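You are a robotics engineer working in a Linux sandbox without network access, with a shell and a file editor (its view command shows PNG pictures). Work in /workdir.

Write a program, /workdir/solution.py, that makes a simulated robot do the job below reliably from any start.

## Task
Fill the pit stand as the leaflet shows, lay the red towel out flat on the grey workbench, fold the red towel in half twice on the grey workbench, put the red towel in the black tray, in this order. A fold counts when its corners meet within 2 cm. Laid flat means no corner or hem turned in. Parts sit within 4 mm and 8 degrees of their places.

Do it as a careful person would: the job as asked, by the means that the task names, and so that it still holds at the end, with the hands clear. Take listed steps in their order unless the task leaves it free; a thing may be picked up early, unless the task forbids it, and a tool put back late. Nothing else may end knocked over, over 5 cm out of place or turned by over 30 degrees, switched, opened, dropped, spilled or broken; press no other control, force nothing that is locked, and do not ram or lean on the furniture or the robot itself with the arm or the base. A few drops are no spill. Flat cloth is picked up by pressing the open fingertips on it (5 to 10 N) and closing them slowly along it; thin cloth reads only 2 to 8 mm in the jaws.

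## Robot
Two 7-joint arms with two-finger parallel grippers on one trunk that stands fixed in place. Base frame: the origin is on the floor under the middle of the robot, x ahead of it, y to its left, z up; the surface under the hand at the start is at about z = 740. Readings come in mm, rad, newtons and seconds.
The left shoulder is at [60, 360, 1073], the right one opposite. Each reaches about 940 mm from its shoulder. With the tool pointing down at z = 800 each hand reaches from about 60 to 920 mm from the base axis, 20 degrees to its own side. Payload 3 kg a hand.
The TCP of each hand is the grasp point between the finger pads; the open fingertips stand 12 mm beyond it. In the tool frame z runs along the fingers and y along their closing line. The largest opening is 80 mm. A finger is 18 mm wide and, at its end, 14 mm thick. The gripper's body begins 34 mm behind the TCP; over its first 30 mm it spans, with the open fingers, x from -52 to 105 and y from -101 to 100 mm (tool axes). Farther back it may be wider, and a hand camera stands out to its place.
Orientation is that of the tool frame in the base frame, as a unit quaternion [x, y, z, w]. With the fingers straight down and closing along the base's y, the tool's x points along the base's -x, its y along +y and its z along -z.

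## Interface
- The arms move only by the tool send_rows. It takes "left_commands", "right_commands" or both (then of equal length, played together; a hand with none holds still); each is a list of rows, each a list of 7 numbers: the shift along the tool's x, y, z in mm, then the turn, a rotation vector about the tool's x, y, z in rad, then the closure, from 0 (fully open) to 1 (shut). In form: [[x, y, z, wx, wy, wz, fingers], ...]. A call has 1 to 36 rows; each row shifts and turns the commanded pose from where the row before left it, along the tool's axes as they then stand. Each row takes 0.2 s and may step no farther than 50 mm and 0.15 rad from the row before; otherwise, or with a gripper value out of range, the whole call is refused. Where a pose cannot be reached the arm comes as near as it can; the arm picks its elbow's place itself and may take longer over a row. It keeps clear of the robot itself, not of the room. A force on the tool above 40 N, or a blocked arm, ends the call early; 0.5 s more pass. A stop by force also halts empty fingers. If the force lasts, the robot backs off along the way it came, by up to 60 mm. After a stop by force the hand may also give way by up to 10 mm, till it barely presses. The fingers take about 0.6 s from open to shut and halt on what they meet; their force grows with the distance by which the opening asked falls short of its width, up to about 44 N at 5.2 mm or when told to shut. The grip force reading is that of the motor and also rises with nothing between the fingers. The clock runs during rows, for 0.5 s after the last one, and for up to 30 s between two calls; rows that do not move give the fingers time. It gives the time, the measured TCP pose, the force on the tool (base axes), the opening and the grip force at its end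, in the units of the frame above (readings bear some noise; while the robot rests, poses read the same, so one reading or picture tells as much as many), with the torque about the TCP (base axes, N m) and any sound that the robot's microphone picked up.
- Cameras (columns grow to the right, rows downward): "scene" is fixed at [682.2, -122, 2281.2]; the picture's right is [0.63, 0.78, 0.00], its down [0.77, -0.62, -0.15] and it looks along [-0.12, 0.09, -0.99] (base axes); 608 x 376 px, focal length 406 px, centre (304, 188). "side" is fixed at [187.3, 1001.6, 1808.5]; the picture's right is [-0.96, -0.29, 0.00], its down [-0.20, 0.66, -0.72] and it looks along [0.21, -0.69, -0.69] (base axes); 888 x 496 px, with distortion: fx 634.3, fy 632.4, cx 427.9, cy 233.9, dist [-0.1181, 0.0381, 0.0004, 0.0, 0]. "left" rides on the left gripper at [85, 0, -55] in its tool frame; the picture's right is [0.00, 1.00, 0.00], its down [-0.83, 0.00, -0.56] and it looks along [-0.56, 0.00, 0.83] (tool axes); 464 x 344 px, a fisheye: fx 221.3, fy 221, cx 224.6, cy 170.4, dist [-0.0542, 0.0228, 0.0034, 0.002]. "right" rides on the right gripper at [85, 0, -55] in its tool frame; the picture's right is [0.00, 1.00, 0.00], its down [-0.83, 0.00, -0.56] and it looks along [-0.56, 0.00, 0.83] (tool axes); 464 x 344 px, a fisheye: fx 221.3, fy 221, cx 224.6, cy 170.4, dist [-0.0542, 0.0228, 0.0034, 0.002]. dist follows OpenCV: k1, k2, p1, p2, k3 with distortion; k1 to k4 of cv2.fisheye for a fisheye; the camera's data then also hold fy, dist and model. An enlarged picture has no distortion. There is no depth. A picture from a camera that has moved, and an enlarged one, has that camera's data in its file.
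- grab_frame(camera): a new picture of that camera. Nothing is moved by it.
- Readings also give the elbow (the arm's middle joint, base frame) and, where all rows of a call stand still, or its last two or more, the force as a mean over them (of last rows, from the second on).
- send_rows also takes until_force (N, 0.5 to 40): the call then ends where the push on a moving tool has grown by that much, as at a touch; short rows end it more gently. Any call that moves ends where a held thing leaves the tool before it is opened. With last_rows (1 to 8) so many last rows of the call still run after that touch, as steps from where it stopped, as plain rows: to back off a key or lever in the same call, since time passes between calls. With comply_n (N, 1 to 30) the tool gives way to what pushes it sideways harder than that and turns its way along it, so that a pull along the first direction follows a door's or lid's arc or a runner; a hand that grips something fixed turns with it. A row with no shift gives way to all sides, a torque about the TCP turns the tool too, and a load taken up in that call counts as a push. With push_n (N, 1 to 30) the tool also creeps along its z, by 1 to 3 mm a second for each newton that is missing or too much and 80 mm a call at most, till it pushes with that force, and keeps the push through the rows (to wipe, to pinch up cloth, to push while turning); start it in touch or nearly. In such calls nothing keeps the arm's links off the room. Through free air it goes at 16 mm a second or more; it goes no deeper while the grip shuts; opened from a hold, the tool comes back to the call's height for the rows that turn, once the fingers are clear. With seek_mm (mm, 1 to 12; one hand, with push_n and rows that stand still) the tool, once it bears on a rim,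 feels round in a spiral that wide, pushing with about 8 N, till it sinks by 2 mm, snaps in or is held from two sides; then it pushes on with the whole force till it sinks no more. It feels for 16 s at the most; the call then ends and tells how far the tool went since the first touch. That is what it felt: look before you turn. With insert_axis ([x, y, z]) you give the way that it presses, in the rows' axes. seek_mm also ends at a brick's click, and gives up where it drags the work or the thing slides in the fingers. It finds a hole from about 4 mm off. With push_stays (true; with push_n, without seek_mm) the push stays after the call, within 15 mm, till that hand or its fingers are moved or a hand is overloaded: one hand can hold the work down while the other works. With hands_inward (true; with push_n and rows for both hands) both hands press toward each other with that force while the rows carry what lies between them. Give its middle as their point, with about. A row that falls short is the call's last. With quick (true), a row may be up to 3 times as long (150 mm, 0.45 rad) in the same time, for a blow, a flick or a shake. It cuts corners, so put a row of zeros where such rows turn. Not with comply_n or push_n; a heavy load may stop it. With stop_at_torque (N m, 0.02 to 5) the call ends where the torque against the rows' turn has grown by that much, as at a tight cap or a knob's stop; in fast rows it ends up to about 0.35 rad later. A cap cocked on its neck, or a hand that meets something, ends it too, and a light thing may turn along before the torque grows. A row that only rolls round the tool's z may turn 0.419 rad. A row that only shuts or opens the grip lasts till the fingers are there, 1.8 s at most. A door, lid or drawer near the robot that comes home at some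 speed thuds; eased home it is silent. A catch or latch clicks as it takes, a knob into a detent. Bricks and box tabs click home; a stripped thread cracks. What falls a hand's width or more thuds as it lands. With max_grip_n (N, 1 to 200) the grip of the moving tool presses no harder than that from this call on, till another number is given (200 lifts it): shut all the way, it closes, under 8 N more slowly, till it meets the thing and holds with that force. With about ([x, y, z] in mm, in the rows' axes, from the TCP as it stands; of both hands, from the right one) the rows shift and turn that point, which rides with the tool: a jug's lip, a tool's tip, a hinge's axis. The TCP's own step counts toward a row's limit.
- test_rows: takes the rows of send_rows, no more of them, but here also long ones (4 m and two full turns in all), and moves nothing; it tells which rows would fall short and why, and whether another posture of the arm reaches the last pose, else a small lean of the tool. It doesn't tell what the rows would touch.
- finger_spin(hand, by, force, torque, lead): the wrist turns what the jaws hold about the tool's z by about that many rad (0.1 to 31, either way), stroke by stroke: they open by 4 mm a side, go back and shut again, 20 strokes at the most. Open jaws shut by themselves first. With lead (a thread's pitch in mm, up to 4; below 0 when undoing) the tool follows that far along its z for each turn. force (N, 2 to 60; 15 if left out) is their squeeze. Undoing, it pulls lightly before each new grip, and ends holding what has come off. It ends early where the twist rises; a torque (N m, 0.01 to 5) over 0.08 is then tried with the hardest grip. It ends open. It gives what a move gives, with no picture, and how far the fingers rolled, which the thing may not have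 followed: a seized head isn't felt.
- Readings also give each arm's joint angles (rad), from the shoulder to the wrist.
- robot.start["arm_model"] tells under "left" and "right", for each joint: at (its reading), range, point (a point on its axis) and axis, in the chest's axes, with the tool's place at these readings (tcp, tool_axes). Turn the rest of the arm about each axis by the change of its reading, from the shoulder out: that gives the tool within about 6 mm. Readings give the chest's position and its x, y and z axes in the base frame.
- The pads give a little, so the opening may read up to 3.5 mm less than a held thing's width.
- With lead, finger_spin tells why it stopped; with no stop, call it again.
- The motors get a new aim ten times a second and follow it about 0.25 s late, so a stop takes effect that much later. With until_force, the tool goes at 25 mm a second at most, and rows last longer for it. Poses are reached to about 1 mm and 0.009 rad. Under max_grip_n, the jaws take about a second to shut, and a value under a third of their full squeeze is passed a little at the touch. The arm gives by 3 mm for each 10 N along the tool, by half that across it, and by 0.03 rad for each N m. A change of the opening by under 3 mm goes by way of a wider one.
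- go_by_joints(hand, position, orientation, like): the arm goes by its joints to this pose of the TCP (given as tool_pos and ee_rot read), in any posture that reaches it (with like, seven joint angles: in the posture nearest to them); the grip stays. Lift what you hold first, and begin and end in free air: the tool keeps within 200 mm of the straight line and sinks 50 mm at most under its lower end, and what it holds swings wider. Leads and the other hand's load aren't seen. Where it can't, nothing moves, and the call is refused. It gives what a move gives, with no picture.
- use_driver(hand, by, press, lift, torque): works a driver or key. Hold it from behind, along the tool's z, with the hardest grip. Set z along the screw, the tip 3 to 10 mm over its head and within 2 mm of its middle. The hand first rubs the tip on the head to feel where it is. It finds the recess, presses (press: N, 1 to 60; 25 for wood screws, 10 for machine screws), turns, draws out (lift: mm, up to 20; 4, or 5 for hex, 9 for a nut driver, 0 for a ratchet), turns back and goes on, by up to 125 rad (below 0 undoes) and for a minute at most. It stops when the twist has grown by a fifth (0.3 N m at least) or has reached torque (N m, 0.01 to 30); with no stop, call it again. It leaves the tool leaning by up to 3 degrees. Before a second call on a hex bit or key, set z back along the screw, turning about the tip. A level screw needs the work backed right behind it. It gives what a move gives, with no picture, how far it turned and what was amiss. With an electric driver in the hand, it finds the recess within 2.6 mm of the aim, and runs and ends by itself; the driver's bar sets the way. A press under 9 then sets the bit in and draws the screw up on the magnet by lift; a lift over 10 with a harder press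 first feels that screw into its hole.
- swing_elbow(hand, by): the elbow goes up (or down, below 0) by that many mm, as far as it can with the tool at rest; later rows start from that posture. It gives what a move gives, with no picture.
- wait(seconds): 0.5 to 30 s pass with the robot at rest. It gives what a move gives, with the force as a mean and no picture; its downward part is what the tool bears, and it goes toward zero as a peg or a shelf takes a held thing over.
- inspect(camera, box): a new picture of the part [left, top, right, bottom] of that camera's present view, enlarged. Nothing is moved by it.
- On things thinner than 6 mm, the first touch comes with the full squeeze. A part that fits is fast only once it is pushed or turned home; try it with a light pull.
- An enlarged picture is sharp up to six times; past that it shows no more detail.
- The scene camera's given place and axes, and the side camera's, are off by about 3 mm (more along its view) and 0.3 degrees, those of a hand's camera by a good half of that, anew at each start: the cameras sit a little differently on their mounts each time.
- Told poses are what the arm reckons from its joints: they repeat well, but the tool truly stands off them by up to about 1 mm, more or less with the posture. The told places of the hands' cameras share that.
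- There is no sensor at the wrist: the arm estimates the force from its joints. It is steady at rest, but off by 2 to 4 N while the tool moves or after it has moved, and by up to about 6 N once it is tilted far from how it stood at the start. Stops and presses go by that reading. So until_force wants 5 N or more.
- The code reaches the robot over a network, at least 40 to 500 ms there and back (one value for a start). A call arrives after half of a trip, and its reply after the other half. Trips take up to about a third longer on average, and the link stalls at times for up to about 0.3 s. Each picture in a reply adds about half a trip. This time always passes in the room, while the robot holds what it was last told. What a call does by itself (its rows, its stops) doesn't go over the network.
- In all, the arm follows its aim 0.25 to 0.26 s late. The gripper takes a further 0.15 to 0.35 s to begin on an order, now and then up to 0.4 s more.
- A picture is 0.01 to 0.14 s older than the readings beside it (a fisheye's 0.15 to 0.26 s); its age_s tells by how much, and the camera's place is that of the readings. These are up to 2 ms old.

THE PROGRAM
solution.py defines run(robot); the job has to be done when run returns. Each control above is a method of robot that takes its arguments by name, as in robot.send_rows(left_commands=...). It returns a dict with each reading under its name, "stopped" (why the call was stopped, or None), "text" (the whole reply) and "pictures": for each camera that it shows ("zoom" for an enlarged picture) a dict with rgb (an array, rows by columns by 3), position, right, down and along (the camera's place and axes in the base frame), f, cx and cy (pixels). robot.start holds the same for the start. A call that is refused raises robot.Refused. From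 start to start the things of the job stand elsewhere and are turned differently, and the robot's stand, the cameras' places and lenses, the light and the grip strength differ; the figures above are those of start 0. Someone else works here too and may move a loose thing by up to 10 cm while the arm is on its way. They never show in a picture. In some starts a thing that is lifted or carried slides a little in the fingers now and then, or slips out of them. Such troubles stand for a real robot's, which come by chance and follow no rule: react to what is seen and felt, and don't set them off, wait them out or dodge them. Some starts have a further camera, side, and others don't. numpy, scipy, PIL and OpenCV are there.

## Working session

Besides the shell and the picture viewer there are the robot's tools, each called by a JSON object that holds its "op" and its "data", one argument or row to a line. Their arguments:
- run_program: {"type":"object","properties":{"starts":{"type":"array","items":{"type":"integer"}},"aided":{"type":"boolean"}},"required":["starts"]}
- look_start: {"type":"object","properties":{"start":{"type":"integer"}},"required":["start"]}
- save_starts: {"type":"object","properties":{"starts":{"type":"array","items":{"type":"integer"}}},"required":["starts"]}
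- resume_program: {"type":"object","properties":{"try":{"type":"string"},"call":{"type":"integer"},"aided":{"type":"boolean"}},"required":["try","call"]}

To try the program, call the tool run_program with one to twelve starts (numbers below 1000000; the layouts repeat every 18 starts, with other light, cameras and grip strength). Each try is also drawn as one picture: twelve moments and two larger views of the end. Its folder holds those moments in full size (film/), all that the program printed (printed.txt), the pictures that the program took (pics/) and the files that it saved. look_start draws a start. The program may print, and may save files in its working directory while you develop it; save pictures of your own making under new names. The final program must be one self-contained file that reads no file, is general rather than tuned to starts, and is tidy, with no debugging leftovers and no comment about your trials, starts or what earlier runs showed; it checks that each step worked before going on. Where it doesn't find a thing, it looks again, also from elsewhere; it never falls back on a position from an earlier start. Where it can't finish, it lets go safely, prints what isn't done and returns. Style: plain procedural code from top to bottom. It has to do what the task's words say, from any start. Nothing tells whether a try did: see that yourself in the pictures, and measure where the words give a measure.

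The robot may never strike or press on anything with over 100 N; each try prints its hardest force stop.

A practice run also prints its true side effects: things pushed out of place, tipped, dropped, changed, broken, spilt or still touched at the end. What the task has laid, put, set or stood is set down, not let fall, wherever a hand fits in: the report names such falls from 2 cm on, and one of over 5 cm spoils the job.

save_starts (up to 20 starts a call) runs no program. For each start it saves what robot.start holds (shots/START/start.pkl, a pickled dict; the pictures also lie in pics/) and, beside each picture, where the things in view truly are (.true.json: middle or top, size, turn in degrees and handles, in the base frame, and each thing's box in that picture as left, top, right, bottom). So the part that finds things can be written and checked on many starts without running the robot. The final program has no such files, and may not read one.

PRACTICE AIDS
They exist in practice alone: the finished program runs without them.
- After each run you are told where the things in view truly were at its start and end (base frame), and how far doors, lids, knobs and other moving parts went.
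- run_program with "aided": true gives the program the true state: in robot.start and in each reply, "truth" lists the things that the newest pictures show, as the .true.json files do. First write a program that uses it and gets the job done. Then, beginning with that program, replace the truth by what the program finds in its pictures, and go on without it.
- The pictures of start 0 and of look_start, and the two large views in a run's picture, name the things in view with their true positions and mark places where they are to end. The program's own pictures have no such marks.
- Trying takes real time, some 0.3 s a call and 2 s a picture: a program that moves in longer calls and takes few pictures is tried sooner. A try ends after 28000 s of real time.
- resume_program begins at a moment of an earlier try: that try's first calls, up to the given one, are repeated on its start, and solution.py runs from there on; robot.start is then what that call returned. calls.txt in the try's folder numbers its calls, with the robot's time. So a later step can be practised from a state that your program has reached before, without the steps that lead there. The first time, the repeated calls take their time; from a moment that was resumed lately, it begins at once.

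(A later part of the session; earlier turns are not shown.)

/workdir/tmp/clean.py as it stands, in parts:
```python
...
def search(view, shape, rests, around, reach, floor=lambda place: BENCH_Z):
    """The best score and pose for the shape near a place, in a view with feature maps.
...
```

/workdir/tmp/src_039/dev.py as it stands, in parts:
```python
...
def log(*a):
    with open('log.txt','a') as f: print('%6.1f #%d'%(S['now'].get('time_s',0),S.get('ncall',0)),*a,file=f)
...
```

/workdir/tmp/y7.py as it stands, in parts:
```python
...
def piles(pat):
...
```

```bash
cd /workdir && tmp/lg 041_start170 205 340 | cut -c1-230; awk '$2>205 && $2<322' runs/041_start170/joints.txt | cut -c1-200
```

```text
 208.4 #122 >> send_rows the left tool went since the first touch: [-0.6, 0.2, -15.0]
 208.4 #122 >> send_rows stopped in row 4 (left hand): it sank and bears again, or is held from two sides
37 211.7 #125 sits 0.83 black battery 5
38 223.0 #129 find pink driver 9 left 0.83 (([595.2, 385.9, 754.3]), ([-1., -0., 0.]))
38 223.0 #129 find silver driver 10 left 0.81 (([598.9, 292.3, 754.3]), ([-1., 0., 0.]))
38 223.0 #129 find purple driver 6 left 0.80 (([595.3, 338.6, 754.3]), ([-1., 0., 0.]))
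38 230.4 #133 TROUBLE the purple driver 6 is not in the left hand
39 241.9 #146 find purple driver 6 scene 0.89 (([599.7, 339.8, 754.3]), ([-1., 0., 0.]))
40 252.4 #149 find pink driver 9 left 0.81 (([594. , 387.5, 754.3]), ([-1., -0., 0.]))
40 252.4 #149 find silver driver 10 left 0.77 (([597.9, 291.6, 754.3]), ([-1., 0., 0.]))
40 252.4 #149 find purple driver 6 left 0.77 (([602.4, 335.4, 754.3]), ([-1., 0., 0.]))
41 259.9 #154 held left [0.6, 0.81, 0.81, 0.63, 0.8] w 17.7 [-44.7 -0. 5.1] [57.3 0.1 0.7] err 0.4 -0.2 0.8 / 1
41 269.2 #158 >> send_rows stopped in row 8 (left hand): touch
42 281.2 #165 find purple driver 6 right 0.96 (([486. , 27.5, 748.3]), ([0.5, 0.9, 0. ]))
43 288.1 #170 held right [0.75, 0.66, 0.66, 0.71, 0.59] w 17.7 [44.8 -0.3 5.2] [-57.3 0.3 0.2] err -1.4 -1.8 0.5 / 0
44 300.9 #177 held right [0.66, 0.66, 0.66, 0.67, 0.52] w 17.7 [40.9 -2.2 13.7] [-57.2 0.6 -3.9] err -5.8 -2.4 4.6 / -4
45 300.9 #178 taker [0.39, 0.66, 0.63, 0.54] err -5.2 -2.0 4.0 / -4 ['err -6.1 -2.5 3.6 / -11', 'err -0.0 -0.0 -0.3 / -0', 'err -2.4 0.6 0.7 / -0', 'err -10.9 1.0 2.3 / -1']
45 316.4 #185 >> go_by_joints heard: thud, thud, thud
45 316.4 #185 >> go_by_joints stopped (left hand): the held thing left the tool
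45 316.4 #185 TROUBLE stopped (left hand): the held thing left the tool
46 325.8 #198 find purple driver 6 scene 0.00 None
47 325.8 #204 find purple driver 6 side 0.00 None
48 338.1 #211 find purple driver 6 left 0.00 None
122 208.4 send [0.02, 0.28, -0.01, 2.65, 0.03, 0.21, 1.72] [475, 357, 789] 32.7 1 [0.06, -0.65, 0.0, 2.79, -0.0, 1.01, 0.0] [390, -340, 1033] 80.1 0
123 209.7 send [0.02, 0.28, -0.01, 2.65, 0.03, 0.21, 1.72] [475, 357, 789] 40.8 1 [0.06, -0.65, 0.0, 2.79, -0.0, 1.01, 0.0] [390, -340, 1033] 80.1 0
124 211.7 send [0.03, -0.11, -0.02, 2.67, 0.0, 0.58, 1.74] [475, 357, 914] 40.8 1 [0.06, -0.65, 0.0, 2.79, -0.0, 1.01, 0.0] [390, -340, 1033] 80.1 0
126 212.8 send [0.03, -0.2, -0.02, 2.65, 0.0, 0.69, 1.74] [475, 357, 950] 40.8 1 [0.06, -0.65, 0.0, 2.79, -0.0, 1.01, 0.0] [390, -340, 1033] 80.1 0
127 219.0 go_b [0.15, 0.03, -0.13, 2.46, 0.01, 0.66, -0.67] [538, 350, 926] 40.8 1 [0.06, -0.65, 0.0, 2.79, -0.0, 1.01, 0.0] [390, -340, 1033] 80.1 1
128 223.0 go_b [0.01, 0.25, 0.03, 2.28, -0.02, 0.62, -3.04] [594, 340, 885] 40.8 1 [0.06, -0.65, 0.0, 2.79, -0.0, 1.01, 0.0] [390, -340, 1033] 80.1 0
130 225.7 send [-0.01, 0.48, 0.04, 2.25, -0.04, 0.41, -3.1] [595, 339, 787] 31.8 1 [0.06, -0.65, 0.0, 2.79, -0.0, 1.01, 0.0] [389, -340, 1033] 80.1 0
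131 227.7 send [-0.01, 0.56, 0.04, 2.24, -0.05, 0.35, -3.08] [594, 339, 759] 31.8 0 [0.06, -0.65, 0.0, 2.79, -0.0, 1.01, 0.0] [390, -340, 1033] 80.1 0
132 229.0 send [-0.01, 0.56, 0.04, 2.24, -0.05, 0.35, -3.08] [594, 339, 759] 17.7 1 [0.06, -0.65, 0.0, 2.79, -0.0, 1.01, 0.0] [390, -340, 1033] 80.1 0
133 230.4 send [0.0, 0.44, 0.03, 2.26, -0.03, 0.43, -3.11] [594, 338, 802] 0.0 1 [0.06, -0.65, 0.0, 2.79, -0.0, 1.01, 0.0] [390, -340, 1033] 80.1 0
134 231.7 send [0.0, 0.44, 0.03, 2.26, -0.03, 0.43, -3.11] [594, 338, 802] 30.0 1 [0.06, -0.65, 0.0, 2.79, -0.0, 1.01, 0.0] [390, -340, 1033] 80.1 0
135 233.2 send [-0.03, 0.12, 0.07, 2.26, -0.01, 0.76, -3.12] [592, 338, 950] 30.0 1 [0.06, -0.65, 0.0, 2.79, -0.0, 1.01, 0.0] [390, -340, 1033] 80.1 0
136 236.2 go_b [-0.59, -0.21, 0.01, 2.51, -0.01, 0.84, -1.55] [432, 604, 998] 30.0 1 [0.06, -0.65, 0.0, 2.79, -0.0, 1.01, 0.0] [390, -340, 1033] 80.1 1
137 239.1 go_b [-1.18, -0.53, -0.02, 2.76, -0.01, 0.92, 0.0] [189, 690, 1012] 30.0 1 [0.06, -0.65, 0.0, 2.79, -0.0, 1.01, 0.0] [390, -340, 1033] 80.1 0
138 241.9 go_b [-1.18, -0.53, -0.02, 2.76, -0.01, 0.92, 0.0] [190, 690, 1013] 30.0 0 [0.18, -1.16, 1.16, 2.71, 1.03, 1.35, -0.78] [130, -15, 983] 80.1 1
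147 249.5 go_b [-1.18, -0.53, -0.02, 2.76, -0.01, 0.92, 0.0] [190, 690, 1013] 30.0 0 [-0.34, -0.7, 0.39, 2.77, 0.29, 1.05, -0.24] [390, -340, 1033] 80.1 1
148 252.4 go_b [0.03, 0.26, 0.01, 2.26, -0.01, 0.62, 0.03] [599, 340, 885] 30.0 1 [-0.34, -0.7, 0.4, 2.77, 0.29, 1.05, -0.24] [390, -340, 1033] 80.1 1
150 255.1 send [0.03, 0.5, 0.01, 2.23, -0.02, 0.41, 0.04] [601, 335, 787] 32.1 0 [-0.34, -0.7, 0.4, 2.77, 0.29, 1.05, -0.24] [390, -340, 1033] 80.1 1
151 257.2 send [0.03, 0.57, 0.02, 2.21, -0.01, 0.37, 0.03] [601, 336, 760] 32.1 1 [-0.34, -0.7, 0.4, 2.77, 0.29, 1.05, -0.24] [390, -340, 1033] 80.1 2
152 258.5 send [0.03, 0.56, 0.02, 2.21, -0.01, 0.37, 0.03] [601, 336, 760] 17.7 1 [-0.34, -0.7, 0.4, 2.77, 0.29, 1.05, -0.24] [390, -340, 1033] 80.1 2
153 259.9 send [0.04, 0.46, 0.01, 2.24, -0.02, 0.44, 0.04] [601, 336, 801] 17.7 1 [-0.34, -0.7, 0.4, 2.77, 0.29, 1.05, -0.24] [390, -340, 1033] 80.1 1
155 261.9 send [0.03, 0.14, 0.02, 2.23, -0.01, 0.78, 0.03] [600, 336, 950] 17.7 1 [-0.34, -0.7, 0.4, 2.77, 0.29, 1.05, -0.24] [390, -340, 1033] 80.1 1
156 265.3 go_b [0.64, 0.27, 0.03, 2.26, -0.04, 0.61, -1.39] [483, 27, 879] 17.4 1 [-0.34, -0.7, 0.4, 2.77, 0.29, 1.05, -0.24] [390, -340, 1033] 80.1 1
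157 266.8 send [0.63, 0.51, 0.03, 2.24, -0.07, 0.39, -1.38] [483, 28, 779] 17.4 0 [-0.34, -0.7, 0.4, 2.77, 0.29, 1.05, -0.24] [390, -340, 1033] 80.1 0
158 269.2 send [0.64, 0.58, 0.02, 2.22, -0.09, 0.34, -1.36] [483, 28, 753] 17.4 1 [-0.34, -0.7, 0.39, 2.77, 0.29, 1.05, -0.24] [390, -340, 1033] 80.1 0
159 270.4 send [0.63, 0.58, 0.03, 2.22, -0.08, 0.35, -1.36] [483, 28, 753] 30.6 0 [-0.34, -0.7, 0.39, 2.77, 0.29, 1.05, -0.24] [390, -340, 1033] 80.1 1
160 272.3 send [0.59, 0.27, 0.08, 2.27, -0.06, 0.6, -1.39] [483, 28, 879] 30.6 1 [-0.34, -0.7, 0.39, 2.77, 0.29, 1.05, -0.24] [390, -340, 1033] 80.1 0
161 273.9 send [0.58, 0.13, 0.09, 2.25, -0.04, 0.77, -1.4] [482, 28, 950] 30.6 0 [-0.34, -0.7, 0.39, 2.77, 0.29, 1.05, -0.24] [390, -340, 1033] 80.1 0
162 276.2 go_b [-0.28, -0.2, 0.01, 2.5, -0.02, 0.84, -0.7] [491, 479, 998] 30.6 2 [-0.34, -0.7, 0.39, 2.77, 0.29, 1.05, -0.24] [390, -340, 1033] 80.1 1
163 278.5 go_b [-1.2, -0.53, 0.0, 2.75, 0.0, 0.92, -0.0] [189, 690, 1013] 30.6 0 [-0.34, -0.7, 0.39, 2.77, 0.29, 1.05, -0.24] [390, -340, 1033] 80.1 1
164 281.2 go_b [-1.2, -0.53, 0.0, 2.75, 0.0, 0.92, -0.0] [190, 690, 1013] 30.6 1 [0.72, 0.36, 0.03, 2.12, -0.01, 0.65, -0.29] [484, 31, 878] 80.1 1
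166 283.3 send [-1.2, -0.53, 0.0, 2.75, 0.0, 0.92, -0.0] [190, 690, 1013] 30.6 1 [0.71, 0.57, 0.03, 2.1, -0.04, 0.46, -0.32] [486, 27, 781] 31.8 0
167 285.4 send [-1.2, -0.53, 0.0, 2.75, 0.0, 0.92, -0.0] [190, 690, 1013] 30.6 0 [0.7, 0.65, 0.03, 2.07, -0.04, 0.43, -0.32] [487, 29, 754] 31.8 1
168 286.6 send [-1.2, -0.53, 0.0, 2.75, 0.0, 0.92, -0.0] [190, 690, 1013] 30.6 0 [0.7, 0.65, 0.03, 2.07, -0.04, 0.43, -0.32] [487, 29, 754] 17.7 1
169 288.1 send [-1.2, -0.53, 0.0, 2.75, 0.0, 0.92, -0.0] [190, 690, 1013] 30.6 1 [0.7, 0.54, 0.03, 2.1, -0.04, 0.5, -0.31] [487, 28, 796] 17.7 1
171 292.2 go_b [-1.2, -0.53, 0.0, 2.75, 0.0, 0.92, -0.0] [190, 690, 1013] 30.6 1 [0.64, 0.49, 0.08, 2.09, 0.22, 0.6, -0.74] [486, 29, 823] 17.7 1
172 293.7 go_b [-1.2, -0.53, 0.0, 2.75, 0.0, 0.92, -0.0] [190, 690, 1013] 30.6 2 [0.59, 0.44, 0.09, 2.09, 0.51, 0.68, -1.21] [486, 28, 850] 17.7 1
173 295.2 go_b [-1.2, -0.53, 0.0, 2.75, 0.0, 0.92, -0.0] [190, 690, 1013] 30.6 0 [0.52, 0.38, 0.12, 2.12, 0.81, 0.74, -1.7] [485, 30, 878] 17.7 3
174 296.7 go_b [-1.2, -0.53, 0.0, 2.75, 0.0, 0.92, -0.0] [190, 690, 1013] 30.6 0 [0.46, 0.33, 0.13, 2.17, 1.13, 0.81, -2.22] [486, 30, 905] 17.7 2
175 298.8 go_b [-0.43, -0.33, 0.12, 2.68, 0.82, 0.69, -0.8] [481, 453, 1001] 30.6 0 [0.46, 0.33, 0.13, 2.17, 1.13, 0.81, -2.22] [485, 30, 905] 17.7 2
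176 300.9 go_b [0.33, -0.12, 0.24, 2.6, 1.63, 0.46, -1.6] [461, 93, 964] 30.6 3 [0.46, 0.33, 0.13, 2.17, 1.13, 0.81, -2.22] [485, 30, 905] 17.7 3
179 303.4 send [0.33, -0.1, 0.24, 2.59, 1.62, 0.46, -1.59] [464, 90, 961] 32.4 2 [0.46, 0.33, 0.13, 2.17, 1.13, 0.81, -2.22] [485, 30, 905] 17.7 3
180 306.6 send [0.36, 0.07, 0.27, 2.48, 1.79, 0.4, -1.74] [473, 56, 924] 32.4 4 [0.46, 0.33, 0.13, 2.17, 1.13, 0.81, -2.22] [485, 30, 905] 17.7 3
181 307.8 send [0.36, 0.07, 0.27, 2.48, 1.78, 0.4, -1.74] [474, 57, 924] 16.2 1 [0.46, 0.33, 0.13, 2.17, 1.13, 0.81, -2.22] [484, 30, 905] 17.7 2
182 309.1 send [0.36, 0.07, 0.27, 2.48, 1.78, 0.4, -1.74] [473, 56, 924] 16.2 2 [0.46, 0.33, 0.13, 2.17, 1.13, 0.81, -2.22] [485, 30, 905] 35.7 2
183 310.3 send [0.36, 0.07, 0.27, 2.48, 1.78, 0.4, -1.74] [473, 56, 924] 16.2 1 [0.4, 0.21, 0.08, 2.2, 1.03, 0.93, -2.17] [502, -17, 954] 35.7 2
184 314.3 go_b [0.36, 0.07, 0.27, 2.48, 1.78, 0.4, -1.74] [473, 56, 924] 16.2 1 [0.06, -0.65, 0.0, 2.79, 0.0, 1.01, -0.0] [390, -340, 1033] 35.7 0
185 316.4 go_b [0.28, -0.08, 0.2, 2.69, 1.48, 0.36, -1.02] [454, 171, 910] 0.0 1 [0.06, -0.65, 0.0, 2.79, 0.0, 1.01, -0.0] [390, -340, 1033] 35.7 1
186 317.7 send [0.28, -0.08, 0.2, 2.69, 1.48, 0.36, -1.02] [454, 171, 910] 30.0 1 [0.06, -0.65, 0.0, 2.79, 0.0, 1.01, -0.0] [390, -340, 1033] 35.7 1
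187 318.8 send [0.26, -0.21, 0.2, 2.73, 1.27, 0.41, -0.8] [454, 171, 950] 30.0 2 [0.06, -0.65, 0.0, 2.79, 0.0, 1.01, -0.0] [390, -340, 1033] 35.7 1
188 321.0 go_b [-0.44, -0.37, 0.08, 2.74, 0.62, 0.66, -0.39] [450, 480, 989] 30.0 0 [0.06, -0.65, 0.0, 2.79, 0.0, 1.01, -0.0] [390, -340, 1033] 35.7 1
```

```bash
cd /workdir && ls runs/041_start172/film; grep -n "view" runs/041_start172/log.txt | awk '$2>780 && $2<850' | head -20; ls runs/041_start172/pics | tail -400 | head -30; cat tmp/tv.py
```

```text
00_0s.png
01_61s.png
02_92s.png
03_139s.png
04_197s.png
05_244s.png
06_347s.png
07_433s.png
08_602s.png
09_826s.png
10_917s.png
11_1070s.png
336: 784.1 #524 view 124 scene
342: 798.6 #530 view 125 left
344: 798.6 #531 view 126 right
346: 800.5 #533 view 127 left
348: 800.5 #534 view 128 right
353: 834.7 #554 view 129 scene
354: 834.7 #560 view 130 side
355: 844.2 #567 view 131 left
356: 847.1 #572 view 132 left
607_zoom.json
607_zoom.png
608_zoom.json
608_zoom.png
612_zoom.json
612_zoom.png
613_zoom.json
613_zoom.png
614_zoom.json
614_zoom.png
615_zoom.json
615_zoom.png
617_zoom.json
617_zoom.png
618_zoom.json
618_zoom.png
619_zoom.json
619_zoom.png
620_zoom.json
620_zoom.png
623_zoom.json
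623_zoom.png
624_zoom.json
624_zoom.png
625_zoom.json
625_zoom.png
626_zoom.json
626_zoom.png
628_zoom.json
628_zoom.png
# tv.py size cols run:n ...
exec(open('/workdir/tmp/lib.py').read())
W=int(sys.argv[1]); ims=[]
for a in sys.argv[3:]:
    if ':' in a: run,a=a.split(':'); run=os.path.basename(glob.glob('/workdir/runs/%s'%run.replace('_','_start'))[0])
    v=V(run,int(a)); im=bgr(v)
    if 'along' not in v:
        m=patches(coloured(balanced(v),'towel')>.5)[0]; c=(m.min(0)+m.max(0))/2; w=int(np.ptp(m,axis=0).max()+50); im=cv2.getRectSubPix(im,(w,w),tuple(map(float,c)))
    k=W/max(im.shape[:2]); im=cv2.resize(im,None,fx=k,fy=k,interpolation=cv2.INTER_AREA); im=cv2.convertScaleAbs(im,alpha=1.35); cv2.putText(im,run.split('start')[1]+':'+a,(3,14),0,.5,(0,255,255),1); ims.append(im)
show(ims,int(sys.argv[2]))
```

View /workdir/runs/041_start172/film.png

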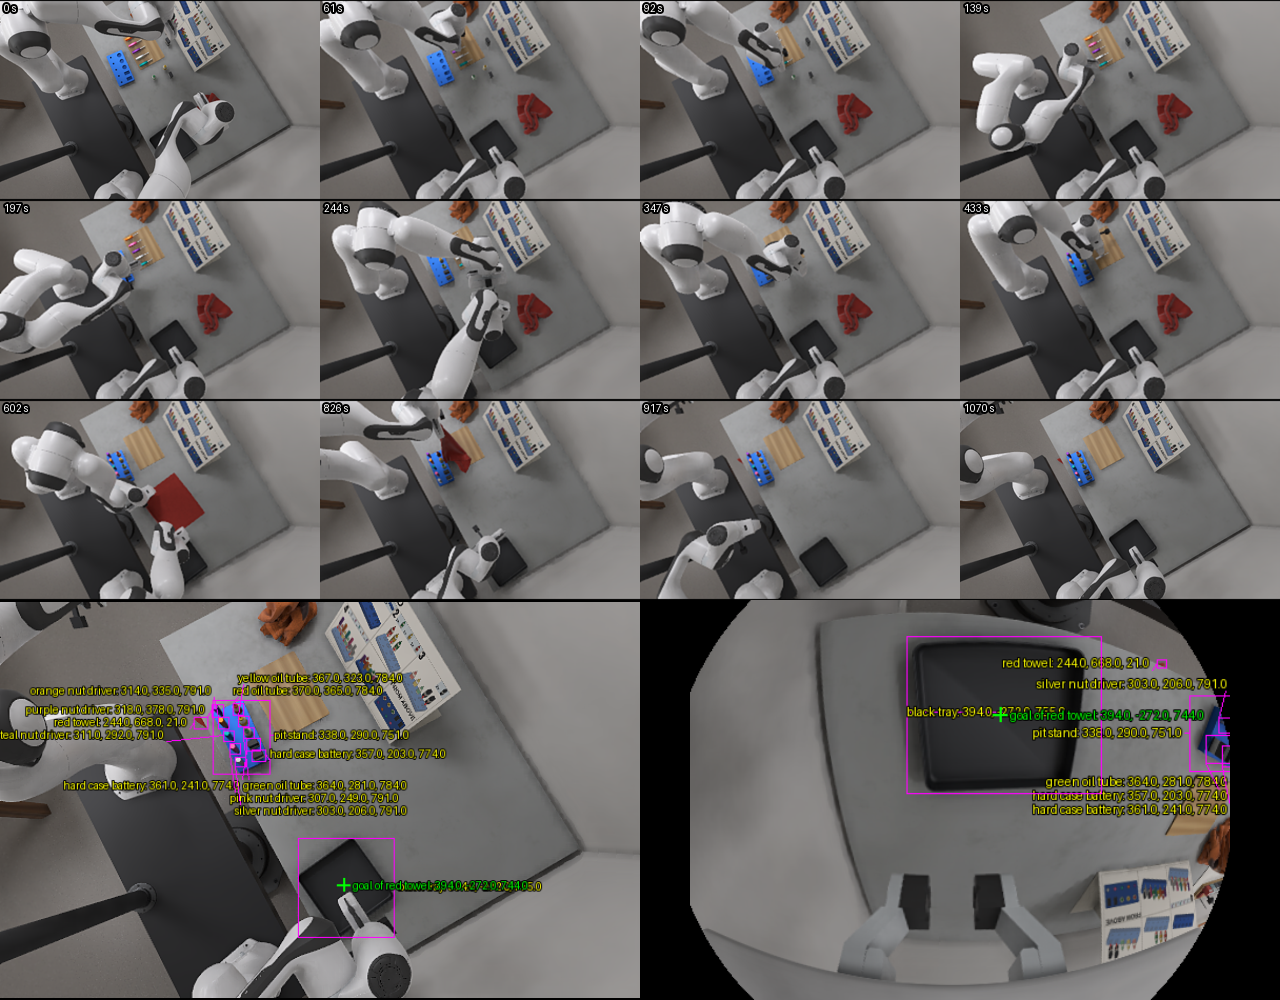

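```bash
cd /workdir && cat tmp/y8.py; cat > tmp/y9.py <<'E'
import sys,glob,re,numpy as np
R=[]
for run in sys.argv[1:]:
  for d in sorted(glob.glob('/workdir/runs/%s_*'%run)):
    L=open(d+'/log.txt').read().split('\n'); c=None; piles=[]; cs=[]; pin=''
    for l in L:
        m=re.search(r'TOWEL (\w+) .*?(\[\[.*\]\])',l)
        if m: c=np.array(eval(m.group(2)),float)
        if ' pile ' in l: piles.append(l.split('pile ')[1])
        if ' corner ' in l: cs.append(re.search(r'\[(.*?)\]',l).group(1).split()[:2])
        m=re.search(r'GAPS \[(.*?)\] folds 1',l)
        if m and piles:
            o=np.argsort(c[:,0]); near=sorted(c[o[:2]],key=lambda p:p[2]); far=sorted(c[o[2:]],key=lambda p:p[2])
            ex=far[0]-near[0]; ex[2]=0; ex/=np.linalg.norm(ex); ey=np.cross([0,0,1],ex)
            v=[(p[1]-p[0])@np.array([ex,ey,[0,0,1]]).T for p in (near,far)]
            R.append(np.concatenate(v)); print(d[-12:],'near',v[0].round(),'far',v[1].round(),'|%.0f %.0f|'%tuple(np.hypot(*x[:2]) for x in v),'est',m.group(1),piles[-2],cs[-2:])
        if 'GAPS' in l: piles=[]
R=np.array(R); print(np.median(R,0).round(1),R.std(0).round(1))
E
python3 tmp/y9.py 039 041
```

```text
__name__='x'
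exec(open('/workdir/tmp/y7.py').read())
R=[]
for run,n,seen,tag,c,P in piles(sys.argv[1]):
    k=2 if np.ptp(c[:,0])<100 else 1
    if tag=='top_3' and k==1: far=P; f=c[np.argsort(-c[:,0])[:2]]; o=np.argsort(-c[:,0]); o=[*o[:2][np.argsort(c[o[:2],2])],*o[2:][np.argsort(-c[o[2:],2])]]; Lx=length(c[o[0]]-c[o[3]]); a=(c[o[1]]-c[o[0]])[:2]
    if tag=='top_3' and k==2: op=P
    if tag=='top_2':
        R.append([int(run[-3:]),Lx,*a,*(far[3]-far[4]),*(c[o[1:]]-c[o[0]])[:,:2].ravel(),spread(c),spread(op),*(P[0]-P[4]),*(P[3]-P[4]),spread(P)])
print('    run  Lx   A\'true   A\'est    A\'      B\'       B     D  est  endjut  endtop  D')
for r in R: print(''.join('%4.0f'%x for x in r))
print(''.join('%4.0f'%x for x in np.mean(R,0))); print(''.join('%4.0f'%x for x in np.std(R,0)))
039_start138 near [13. -4.  8.] far [-2.  5. 10.] |14 5| est 13.9  8.1 [[0, -2], [0, -2], [-2, 0], [-14, -4], [-4, 0]] [['8', '-3'], ['4', '-12']]
039_start139 near [10.  2. 15.] far [1. 6. 4.] |10 6| est  8.6 19.  [[0, -2], [-1, -1], [-4, 0], [-8, 0], [0, 0]] [['-4', '1'], ['-1', '-4']]
039_start139 near [15.  8. 12.] far [-1. -1. 21.] |17 1| est 19.2  5.1 [[0, -9], [0, -9], [-17, 0], [-13, -6], [0, -5]] [['-1', '-8'], ['-2', '-4']]
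039_start139 near [10.  3.  9.] far [-1.  2. 18.] |10 2| est 8.4 7.6 [[0, -1], [0, -1], [-1, 0], [-8, 0], [0, 0]] [['-3', '-5'], ['-1', '-10']]
039_start140 near [12.  5.  6.] far [ 7. -9.  5.] |13 11| est 18.4 15.6 [[0, -9], [0, -9], [-16, 0], [-10, -4], [0, -3]] [['-5', '-3'], ['0', '1']]
039_start140 near [ 7.  4. 10.] far [ 4.  1. 11.] |8 4| est 9.8 3.3 [[0, -5], [-1, -4], [-9, 0], [-6, -2], [0, 0]] [['-6', '2'], ['2', '-7']]
039_start141 near [13. -1.  8.] far [4. 2. 5.] |13 4| est 12.7  1.4 [[0, -1], [0, -1], [-1, 0], [-13, -1], [-3, 0]] [['5', '-2'], ['2', '-5']]
039_start142 near [10. -6. 15.] far [4. 5. 5.] |12 6| est 9.3 4.9 [[0, -2], [0, -2], [-2, 0], [-9, -3], [0, 0]] [['-2', '-3'], ['4', '-10']]
039_start143 near [ 8. -6. 16.] far [2. 3. 5.] |10 4| est 9.7 3.8 [[0, -2], [0, -2], [-2, 0], [-7, -7], [0, 0]] [['-9', '-4'], ['0', '-2']]
039_start143 near [14. -5. 18.] far [1. 2. 6.] |14 2| est 13.2 12.2 [[0, -1], [0, -1], [-1, 0], [-13, -3], [0, -2]] [['-3', '-3'], ['3', '-3']]
039_start143 near [10. -9. 19.] far [-1.  1.  6.] |13 1| est 7.5 2.8 [[0, -2], [0, -2], [-2, 0], [-7, 0], [0, 0]] [['-5', '-5'], ['0', '-6']]
039_start143 near [12.  2.  7.] far [-1.  1. 17.] |13 1| est 13.  5. [[0, -1], [0, -1], [-1, 0], [-13, 0], [-1, 0]] [['0', '-1'], ['-2', '-5']]
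039_start143 near [11. -7. 22.] far [ 0.  1. 17.] |13 1| est 8.7 4.  [[0, -1], [0, -1], [-1, 0], [-9, 0], [0, 0]] [['-7', '-4'], ['0', '-4']]
039_start143 near [ 9. -3.  5.] far [-7. -4. 19.] |9 8| est 7.5 2.4 [[0, -2], [0, -2], [-2, 0], [-6, -4], [0, 0]] [['0', '-1'], ['4', '-7']]
039_start144 near [ 12. -11.   5.] far [-1. -6. 11.] |16 6| est 17.9  8.  [[0, -3], [0, -3], [-5, 0], [-15, -12], [-2, 0]] [['-2', '2'], ['-6', '13']]
039_start145 near [13. -1.  4.] far [-2. -3.  8.] |13 4| est 11.4  3.8 [[0, -2], [0, -2], [-2, 0], [-11, -1], [-2, 0]] [['5', '-3'], ['5', '-11']]
039_start146 near [15. -2.  4.] far [-2. -3.  8.] |15 4| est 14.9  2.4 [[0, -4], [0, -4], [-6, 0], [-15, -1], [-5, 0]] [['10', '-4'], ['4', '-12']]
039_start148 near [12.  0. 14.] far [3. 7. 5.] |12 8| est 10.5  6.5 [[0, -1], [0, -1], [-1, 0], [-10, -2], [0, 0]] [['-1', '-3'], ['4', '-11']]
039_start148 near [10.  1. 12.] far [ 3. -0. 15.] |10 3| est 10.1  1.9 [[0, -2], [0, -2], [-3, 0], [-10, -1], [0, 0]] [['-2', '3'], ['6', '-6']]
039_start149 near [17.  2.  5.] far [ 2. -7.  9.] |17 8| est 16.   7.7 [[0, -5], [0, -5], [-9, 0], [-16, -2], [-7, 0]] [['0', '-2'], ['-3', '10']]
041_start168 near [16.  1.  5.] far [ 1. -4.  6.] |16 4| est 15.7  8.5 [[0, -1], [-1, 0], [-1, 0], [-16, 0], [-4, 0]] [['1', '-2'], ['-3', '-1']]
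041_start168 near [14.  3.  6.] far [-3. -6. 22.] |14 7| est 11.4 10.4 [[0, -1], [-1, 0], [-1, 0], [-11, 0], [0, 0]] [['-4', '-2'], ['-2', '2']]
041_start168 near [9. 2. 8.] far [-2.  7.  7.] |9 7| est 7.7 3.9 [[0, -1], [-1, 0], [-1, 0], [-8, 0], [0, 0]] [['-2', '3'], ['0', '-6']]
041_start168 near [13.  2.  6.] far [ 0. -1. 13.] |13 1| est 11.4  6.3 [[0, -1], [-1, 0], [-1, 0], [-11, 0], [0, 0]] [['-3', '-1'], ['0', '-5']]
041_start169 near [19.  1.  7.] far [ 2. -6.  7.] |19 6| est 16.4  6.1 [[0, -1], [0, -1], [-1, 0], [-16, 0], [-5, 0]] [['11', '-1'], ['5', '-12']]
041_start169 near [12. 14.  8.] far [-1.  4. 15.] |18 4| est 19.2  3.6 [[0, -15], [-11, 0], [-11, 0], [-8, 0], [0, -13]] [['-5', '-9'], ['-1', '-5']]
041_start169 near [19.  7. 19.] far [ 1. -4. 16.] |20 4| est 23.4  7.7 [[0, -8], [-1, -7], [-22, 0], [-17, -7], [-1, -5]] [['0', '0'], ['1', '-4']]
041_start169 near [19.  6. 16.] far [ 3. -6. 21.] |20 7| est 17.   7.8 [[0, -1], [0, -1], [-1, 0], [-17, 0], [-2, 0]] [['1', '2'], ['2', '-4']]
041_start171 near [12.  1.  2.] far [-0. -5.  6.] |12 5| est 12.7  5.7 [[0, -6], [-1, -4], [-5, 0], [-12, -2], [0, 0]] [['5', '-4'], ['1', '-7']]
041_start172 near [14.  0.  7.] far [ 4. -8. 11.] |14 9| est 13.  10.1 [[0, -1], [0, -1], [-1, 0], [-13, -2], [-2, 0]] [['9', '-3'], ['9', '-16']]
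041_start173 near [18.  4.  7.] far [-1.  1.  8.] |19 1| est 18.1  4.2 [[0, -4], [0, -4], [-8, 0], [-18, 0], [-6, 0]] [['8', '-4'], ['1', '-5']]
041_start174 near [19. -2. 20.] far [ 3. -5. 20.] |19 6| est 21.5  7.8 [[0, -3], [-2, 0], [-2, 0], [-21, 0], [0, 0]] [['0', '2'], ['5', '-3']]
041_start174 near [14. -5. 19.] far [-0. -5. 15.] |15 5| est 15.1  6.4 [[0, -1], [0, -1], [-1, 0], [-14, -6], [0, 0]] [['-1', '-1'], ['2', '3']]
041_start175 near [10. -1. 14.] far [ 1. -0.  8.] |10 1| est 10.5  2.8 [[0, -1], [0, -1], [-1, 0], [-10, -3], [0, 0]] [['-1', '-3'], ['5', '-12']]
041_start175 near [16.  4. 11.] far [ 4.  2. 13.] |16 4| est 13.5  2.8 [[0, -2], [0, -2], [-3, 0], [-13, 0], [0, 0]] [['-1', '-7'], ['-3', '-4']]
041_start176 near [16.  9.  2.] far [  7. -14.   4.] |19 15| est 24.4 18.6 [[0, -13], [-1, -10], [-21, 0], [-15, -4], [-1, -1]] [['15', '-4'], ['9', '-14']]
041_start176 near [14. -2. 21.] far [6. 2. 9.] |14 6| est 11.   1.4 [[0, -2], [0, -2], [-2, 0], [-11, -3], [0, 0]] [['-2', '-5'], ['5', '1']]
041_start177 near [17.  0.  7.] far [  4. -15.   6.] |17 15| est 17.1 17.3 [[0, -4], [-1, -2], [-6, 0], [-17, 0], [-4, 0]] [['-2', '-4'], ['-2', '-3']]
041_start177 near [11.  2. 18.] far [ 1.  1. 13.] |11 1| est 11.1  3.6 [[0, -1], [-1, 0], [-1, 0], [-11, 0], [-2, 0]] [['-3', '-4'], ['-1', '-3']]
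041_start178 near [13.  0.  4.] far [ 2. -5.  5.] |13 5| est 14.3  8.5 [[0, -3], [0, -3], [-6, 0], [-14, 0], [-3, 0]] [['-1', '1'], ['-5', '13']]
041_start179 near [16. -5.  8.] far [ 2. -4. 11.] |17 4| est 17.7  4.9 [[0, -1], [0, -1], [-1, 0], [-18, 0], [-4, 0]] [['1', '0'], ['5', '-4']]
[13.   0.6  8.   1.1 -1.   9. ] [3.2 4.9 5.7 2.7 5.1 5.4]
```

```bash
cd /workdir && export OMP_NUM_THREADS=1; python3 tmp/y8.py 041; python3 tmp/z2.py 041; python3 tmp/y8.py 039 | tail -2
```

```text
    run  Lx   A'true   A'est    A'      B'       B     D  est  endjut  endtop  D
 168 295   1  -4   3  -6   4  -8   5  -2   6  -7   9   9   8 -10  -2  -3  13
 168 318  -4  -6   1 -10   0  -1  -2  -2 -17   1  17  24   1  -1  -7  -7  10
 168 294  -1   7   0   3  -1   5   3   0 -19 -12  25  24   0  -2 -19  -3  19
 168 318   0  -1   0  -6   3   1   4   4  -7   4  11  16   0   1  -4  -5   9
 169 291   2  -6   0  -6   6  -8  -4   3  -1  -2  15  18   5 -18  -1  -8  21
 169 316  -1   4   1   4  -1   6   7   7  -8  -9  22  22   0 -13 -14  -1  19
 169 296   3  -6   0  -7   4  -1   3   1   6  -9  11  10   0  -6  -9   0  11
 171 288   0  -5   0  -5   3  -7  -3  -2  -1  -7   8   9   0  -1  -6  -5   8
 172 294   5  -7   5  -7  10  -7  -6   0  -8  -1  19  25   0  -3   0 -14  14
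 173 292  -1   1  -2   1  -2   1   0   3   0  -3   6   6   0  -7   0  -4  11
 174 314   0  -5   0  -6   2  -3   8   0  -8   4  16  15   0   1  -4  -5   8
 175 295   1   0   2   0   3  -2  11   7   0   4  13  12  18 -26   0 -11  33
 175 317   4   2   1  -2   4   3   5   5  -2   2   8  13   0   0  -4  -4   6
 176 314   6   2   0   0   6   3  12   6   8   7  13   5  18  -2  14   0  18
 177 295   0 -15   2 -17   5 -17  -7  -3  -7  -7  18  21   0  -2 -17  -4  17
 177 297   1   1   0  -3   2   1   7   8  -3   7  11  11   5  -8  -3   0  20
 178 291   2  -5   2  -8   5  -6   5   0   4   1   8  10   8 -10  -5  -4  16
 179 293   3  -3   3  -4   5  -2   3  -6   1  -8   8   8   0  -1  -9  -2   9
 173 301   1  -3   1  -4   3  -2   3   2  -3  -2  13  14   4  -6  -5  -4  15
   4  11   2   5   2   5   3   6   5   4   7   6   5   6   6   7   7   4   6
041_168 (-90, 0) turn  38 [ 5. -7.  5. -1.  7. -6.] pinch [-1. -0.] d [  6.  -6.   8. -12.   6.  -6.] 9 19
041_168 (-90, 0) turn  40 [ 3.  1.  3.  5. -8.  3.] pinch [-1. -1.] d [ -1.  -4.   1. -14.  -5.  -9.] 11 17
041_169 (-90, 0) turn  41 [ 4. -1.  3.  1.  6. -9.] pinch [-1. -0.] d [  0.  -5.   4. -12.  -1.  -5.] 11 15
041_171 (-90, 0) turn  44 [ 3. -7. -3. -2. -1. -7.] pinch [-1.  0.] d [-1. -9. -4. -9. -5. -7.] 8 16
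041_173 (-90, 0) turn  40 [-2.  1.  0.  3.  0. -3.] pinch [0. 0.] d [  4.  -4.   6. -12.  -1.  -5.] 6 10
041_174 (-90, 0) turn  30 [ 2. -3.  8. -0. -8.  4.] pinch [-1.  0.] d [-1. -2. -0. -4. -2. -1.] 16 19
041_175 (-90, 0) turn  41 [ 4.  3.  5.  5. -2.  2.] pinch [ 1. -1.] d [ -3.  -8.  -3. -13. -10.  -8.] 8 14
041_176 (90, 0) turn  41 [ 6.  3. 12.  6.  8.  7.] pinch [0. 0.] d [  2.  -7.   8. -10.  11. -10.] 13 20
041_177 (-90, 0) turn  48 [ 2.  2.  4. 10. -5.  6.] pinch [-1. -0.] d [  0.  -5.   4. -12.  -2.  -6.] 11 15
041_178 (-90, 0) turn  43 [ 5. -6.  5.  0.  4.  1.] pinch [ 0. -1.] d [  3.  -6.   3. -17.  -2. -12.] 8 18
041_179 (-90, 0) turn  34 [ 4. -3.  1. -7. -1. -8.] pinch [-1.  0.] d [ -1.  -8.  -3. -10.   1.  -4.] 8 16
[ 40.5   4.   -0.9   4.1   1.1  -1.    1.2   0.   -5.9   3.4 -11.8  -1.7  -6.2]
[4.7 2.1 3.8 3.8 4.3 5.4 5.6 2.6 2.  4.  3.  5.2 2.9]
 143 298   1   0   0  -0   1   1   3   1  -6  -1  13  14   2  -4  -8  -4  14
   3   9   3   4   2   7   3   5   5   3   5   5   5   6   2   7   6   3   6
```

```bash
cd /workdir && cat src/b_cam.py; cat src/x5.py src/x6.py src/shim.py; sed -n 1,60p src/c_fit.py
```

```text
# ---------------------------------------------------------------- cameras

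def camera_pose(picture):
    return frame(picture['position'], picture['down'], picture['along'])


def read_cameras():
    pictures = S['robot'].start['pictures']
    S['cameras'] = {name: dict(p, pose=camera_pose(p)) for name, p in pictures.items()}
    S['fixed'] = [name for name in ('scene', 'side') if name in pictures]
    S['mount'] = {h: inverse(pose_of(h)) @ S['cameras'][h]['pose'] for h in HANDS}
    S['drift'] = {name: np.zeros(3) for name in pictures}


def project(view, points):
    local = (np.asarray(points, float) - view['pose'][:3, 3]) @ view['pose'][:3, :3]
    if view.get('model') == 'fisheye':
        off_axis = length(local[..., :2]) + 1e-9
        angle = np.arctan2(off_axis, local[..., 2])
        scale = angle * np.polyval([*view['dist'][::-1], 1], angle ** 2) / off_axis
    else:
        scale = 1 / np.maximum(local[..., 2], 1.0)
        if view.get('model') == 'radial':
            scale = scale * np.polyval([*view['dist'][1::-1], 1], (length(local[..., :2]) * scale) ** 2)
    return local[..., :2] * scale[..., None] * (view['f'], view.get('fy', view['f'])) + (view['cx'], view['cy']) - 0.5


def rays(view, pixels):
    flat = (np.asarray(pixels, float) + 0.5 - (view['cx'], view['cy'])) / view['f']
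    return unit(flat @ view['pose'][:3, :2].T + view['pose'][:3, 2])


def on_level(view, pixels, z):
    """Where the pixels of an enlarged picture lie on the level plane at height z."""
    ray, eye = rays(view, pixels), place_of(view['pose'])
    return eye + ray * (z - eye[2]) / np.minimum(ray[..., 2:], -1e-3)


def present_view(camera):
    told = pose_of(camera) @ S['mount'][camera] if camera in HANDS else S['cameras'][camera]['pose']
    return dict(S['cameras'][camera], pose=told @ shift(S['drift'][camera]))


def box_about(camera, points):
    """The box of the camera's present view that holds the points."""
    whole = present_view(camera)
    pixels, size = project(whole, points), np.array(whole['rgb'].shape[1::-1])
    low = np.clip(pixels.min(0), 0, size - 24)
    return low, np.clip(pixels.max(0), low + 24, size)


def enlarge(camera, low, high):
    """An enlarged picture of a box; pure black is kept for what a chart does not show."""
    view = call('inspect', camera=camera, box=[int(v) for v in (*low, *high)])['pictures']['zoom']
    return dict(view, rgb=np.maximum(view['rgb'], 1), camera=camera, pose=camera_pose(view) @ shift(S['drift'][camera]))


def look(camera, points):
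    """An enlarged picture that shows the points."""
    return enlarge(camera, *box_about(camera, points))


def bring_camera_over(place, height, hands=HANDS):
    """Brings the camera of the first hand that gets there right above the place; tells which hand, or None."""
    tools = [pointing_down(np.zeros(3), camera, lean) for camera in range(0, 360, 30) for lean in (-25, -15)]
    for hand in hands:
        options = [{'poses': [shift(at_height(place, BENCH_Z + height) - place_of(tool @ S['mount'][hand])) @ tool], 'cost': 0}
                   for tool in tools]
        if ways_to_do(hand, options, FULL_OPENING, (), S['parked'][OTHER[hand]]):
            park(OTHER[hand])
            go_to_one_of(hand, options, FULL_OPENING)
            move({hand: [FULL_OPENING]})
            return hand
    return None


def chart(camera, low, high, zoom=3.0):
    """Enlarged pictures, joined into a view straight down, 1 mm a pixel on the bench."""
    eye = place_of(present_view(camera)['pose'])
    view = {'camera': camera, 'pose': frame(eye, [-1, 0, 0], -UP), 'f': eye[2] - BENCH_Z,
            'cx': high[1] - eye[1], 'cy': high[0] - eye[0]}
    view['rgb'] = np.zeros((high[0] - low[0], high[1] - low[1], 3), np.uint8)
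    bench = on_level(view, all_pixels(view['rgb']), BENCH_Z)
    first, last = box_about(camera, bench[::20, ::20].reshape(-1, 3))
    tile = np.array(S['cameras'][camera]['rgb'].shape[1::-1]) / zoom
    counts = np.ceil((last - first) / tile / 0.93).astype(int)
    for corner in itertools.product(*map(np.linspace, first, np.maximum(last - tile, 0), counts)):
        part = enlarge(camera, corner, np.minimum(corner + tile, tile * zoom))
        source = project(part, bench)
        shown = in_picture(part, source) & (carry(inverse(part['pose']), bench)[..., 2] > 50)
        view['rgb'][shown] = sample(part['rgb'], source)[shown]
    return view


def all_pixels(image):
    return np.dstack(np.meshgrid(*map(np.arange, image.shape[1::-1])))


def in_picture(view, pixels, border=2):
    return ((pixels >= border) & (pixels <= np.array(view['rgb'].shape[1::-1]) - 1 - border)).all(-1)


def sample(image, pixels):
    """The image's values at pixels of any shape, between the pixel centres too."""
    grid = np.asarray(pixels, np.float32).reshape(len(pixels), -1, 2)
    values = cv2.remap(image, grid, None, cv2.INTER_LINEAR, borderMode=cv2.BORDER_REPLICATE)
    return values.reshape(np.shape(pixels)[:-1] + image.shape[2:])


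def experiment(plan):
    h=next(iter(plan)); st=plan[h]; on=st['onward']; side=np.cross(UP,on)
    def snap(tag): look(h, carry(shift(st['goal'] - 10 * on), ring(60, 0))); tw(tag)
    for tag,back,w in [('pat',2,0*on),('wipex',14,12*on),('wipey',8,-10*side),('wipez',8,10*side)]:
        tool=shift(-back*on+(PAR['side']-(tag=='wipez')*12)*side)@st['course'][-1]
        move({h:[0.0,raised(tool,45),raised(tool,10)]},pace=15.0)
        lower_to_touch(h,raised(tool,-14),6.0); log('touch',carry(pose_of(h),(0,0,12))[2],force_on(h))
        p=pose_of(h)
        move({h:3*[0.0]+([shift(w)@p] if w.any() else [])},pace=4.0,push_n=PAR['push'])
        log('pressed',tag,carry(pose_of(h),(0,0,12))[2],force_on(h))
        move({h:[raised(pose_of(h),60),40.0]},pace=15.0); snap(tag)
def run(robot):
    global grips_to_move
    prepare(robot); read_cameras(); list_parts(); pickle.dump(robot.start,open('start.pkl','wb'))
    try:
        survey(); look_down_on_stand(); P=S['parts']
        log('pushed',push_along(P[7])); look_at_part(max(HANDS,key=lambda h:-length(place_of(pose_of(h))-centre_of(P[7]))),P[7])
        for p,g in ((P[5],12),(P[8],88),(P[6],4)):
            grips_to_move=lambda part,pose:side_grips(part,pose,g)
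            try: make_room_for(p)
            except Trouble as e: log('TROUBLE',e); free_hands()
            look_at_part(max(HANDS,key=lambda h:-length(place_of(pose_of(h))-centre_of(p))),p)
    except Exception as e: log(traceback.format_exc()); print(repr(e))

ARM={'left': {'at': [0.06615, -0.40177, 0.07959, 2.5206, 0.03665, 1.02189, 0.12078], 'range': [[-2.86234, 2.86234], [-1.72788, 1.72788], [-2.86234, 2.86234], [0.10472, 3.03687], [-2.86234, 2.86234], [-0.57596, 3.12414], [-3.64774, 2.07694]], 'point': [[60.0, 360.0, 0.0], [60.0, 360.0, 0.0], [-63.3, 368.2, 290.8], [11.8, 356.6, 323.0], [379.3, 309.1, 193.0], [379.3, 309.1, 193.0], [466.7, 298.5, 86.0]], 'axis': [[0.0, 0.0, -1.0], [0.0661, 0.9978, 0.0], [0.3903, -0.0259, -0.9203], [0.1389, 0.9898, 0.0311], [-0.8469, 0.1025, 0.5217], [0.1201, 0.9928, -0.0001], [0.0, 0.0001, 1.0]], 'slides': [False, False, False, False, False, False, False], 'tcp': [466.7, 298.5, -14.0], 'tool_axes': [[-1.0, -0.0004, 0.0], [-0.0004, 1.0, -0.0001], [0.0, -0.0001, -1.0]]}, 'right': {'at': [0.52674, -0.03142, 0.07679, 2.28656, 0.00314, 0.88698, 0.60074], 'range': [[-2.86234, 2.86234], [-1.72788, 1.72788], [-2.86234, 2.86234], [0.10472, 3.03687], [-2.86234, 2.86234], [-0.57596, 3.12414], [-3.64774, 2.07694]], 'point': [[60.0, -360.0, 0.0], [60.0, -360.0, 0.0], [51.4, -365.0, 315.8], [119.3, -318.2, 318.4], [407.5, -120.1, 139.6], [407.5, -120.1, 139.6], [480.0, -70.3, 32.6]], 'axis': [[0.0, 0.0, 1.0], [-0.5028, 0.8644, 0.0], [-0.0272, -0.0158, 0.9995], [-0.5676, 0.8233, -0.0024], [0.6388, 0.4385, -0.6321], [-0.5659, 0.8245, 0.0001], [-0.0005, -0.0002, -1.0]], 'slides': [False, False, False, False, False, False, False], 'tcp': [479.9, -70.3, -67.4], 'tool_axes': [[-1.0, -0.0007, 0.0005], [-0.0007, 1.0, -0.0002], [-0.0005, -0.0002, -1.0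]]}}
def resume(robot):
    st=dict(robot.start); st.update(robot.wait(seconds=0.5)); st['pictures']={}; st['arm_model']=ARM; st.setdefault('chest position',[0.0, 0.2, 1072.9])
    for c in ('scene','side','left','right'):
        try: st['pictures'][c]=robot.grab_frame(camera=c)['pictures'][c]
        except robot.Refused: pass
    class R:
        start=st
        def __getattr__(self,k): return getattr(robot,k)
    prepare(R()); read_cameras(); list_parts()
def restore(run):
    import glob,re
    run=min(glob.glob('/workdir/runs/%s*'%run),key=lambda r:length(np.subtract(pickle.load(open(r+'/start.pkl','rb'))['pictures']['scene']['position'],S['cameras']['scene']['position']))); PAR['n']=int(run.split('start')[1])
    k=min((abs(float(l.split()[0])-S['now']['time_s']),l.split()[1][1:]) for l in open(run+'/log.txt') if l.endswith(' STEP\n'))[1]
    S.update(pickle.load(open(run+'/S%s.pkl'%k,'rb'))); S['nview']=0
def true_towel():
    call('inspect',camera='scene',box=[int(x) for x in np.ravel(box_about('scene',box_corners((560,-80,740),(500,700,0))))]); return S['truth']['red towel']
# ---------------------------------------------------------------- colours

# Hue, its tolerance, least and most saturation, least and most brightness against the bench's.
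COLOURS = {
    'red': (2, 11, .45, 2, .2, 9), 'orange': (24, 9, .6, 2, .3, 9), 'wood': (33, 7, .28, .62, .5, 9),
    'yellow': (47, 8, .55, 2, .3, 9), 'green': (139, 20, .33, 2, .2, 9), 'teal': (180, 16, .5, 2, .2, 9),
    'blue': (222, 18, .5, 2, .05, 9), 'purple': (282, 24, .35, 2, .2, 9), 'pink': (334, 15, .33, 2, .4, 9),
    'black': (0, 999, -1, .4, -1, .7), 'silver': (0, 999, -1, .25, .85, 9), 'pale': (0, 999, -1, .28, .6, 9),
    'towel': (0, 15, .28, 2, 0, 9)}


def greyish(rgb):
    pixels = rgb[::4, ::4].reshape(-1, 3).astype(float)
    return pixels[(pixels.min(1) > 0.75 * pixels.max(1)) & (pixels.min(1) > 50)]


def balanced(view):
    """The picture with the bench's grey as 1."""
    grey = greyish(view['rgb'])
    if len(grey) < view['rgb'].size / 200:
        grey = greyish(S['cameras'][view['camera']]['rgb'])
    return (view['rgb'] / np.median(grey, 0)).astype(np.float32)


def coloured(image, colour):
    """How surely, from 0 to 1, each pixel of a balanced picture has the colour."""
    hue, saturation, value = cv2.split(cv2.cvtColor(image, cv2.COLOR_RGB2HSV))
    middle, tolerance, dullest, fullest, darkest, brightest = COLOURS[colour]
    margins = [(tolerance - np.abs(wrap(hue - middle))) / 5, (saturation - dullest) / .15,
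               (fullest - saturation) / .15, (value - darkest) / .2, (brightest - value) / .45]
    return (np.clip(np.min(margins, 0) + 0.5, 0, 1) * (value > 0)).astype(np.float32)


def patches(mask):
    """The pixels of each connected patch of the mask, the largest first."""
    labels, _ = ndimage.label(ndimage.binary_opening(mask))
    found = [np.argwhere(labels[box] == k + 1)[:, ::-1] + (box[1].start, box[0].start)
             for k, box in enumerate(ndimage.find_objects(labels))]
    return sorted(found, key=len, reverse=True)


def slopes(image, blur):
    """The relative change of each colour from pixel to pixel: to the right, and downward."""
    smooth = cv2.GaussianBlur(image, (0, 0), blur)
    light = cv2.GaussianBlur(image.mean(2), (0, 0), 8)[..., None] + 0.4
    return [cv2.Sobel(smooth, -1, *order, scale=1 / 8) / light for order in ((1, 0), (0, 1))]


# ---------------------------------------------------------------- shapes

def ring(radius, z, sides=24):
    angles = np.arange(sides) * 2 * np.pi / sides
    return np.column_stack([radius * np.cos(angles), radius * np.sin(angles), np.full(sides, z)])


def turned(*profile, sides=24):
    return np.vstack([ring(radius, z, sides) for radius, z in profile])


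def slab(width, depth, corner, *heights):
```

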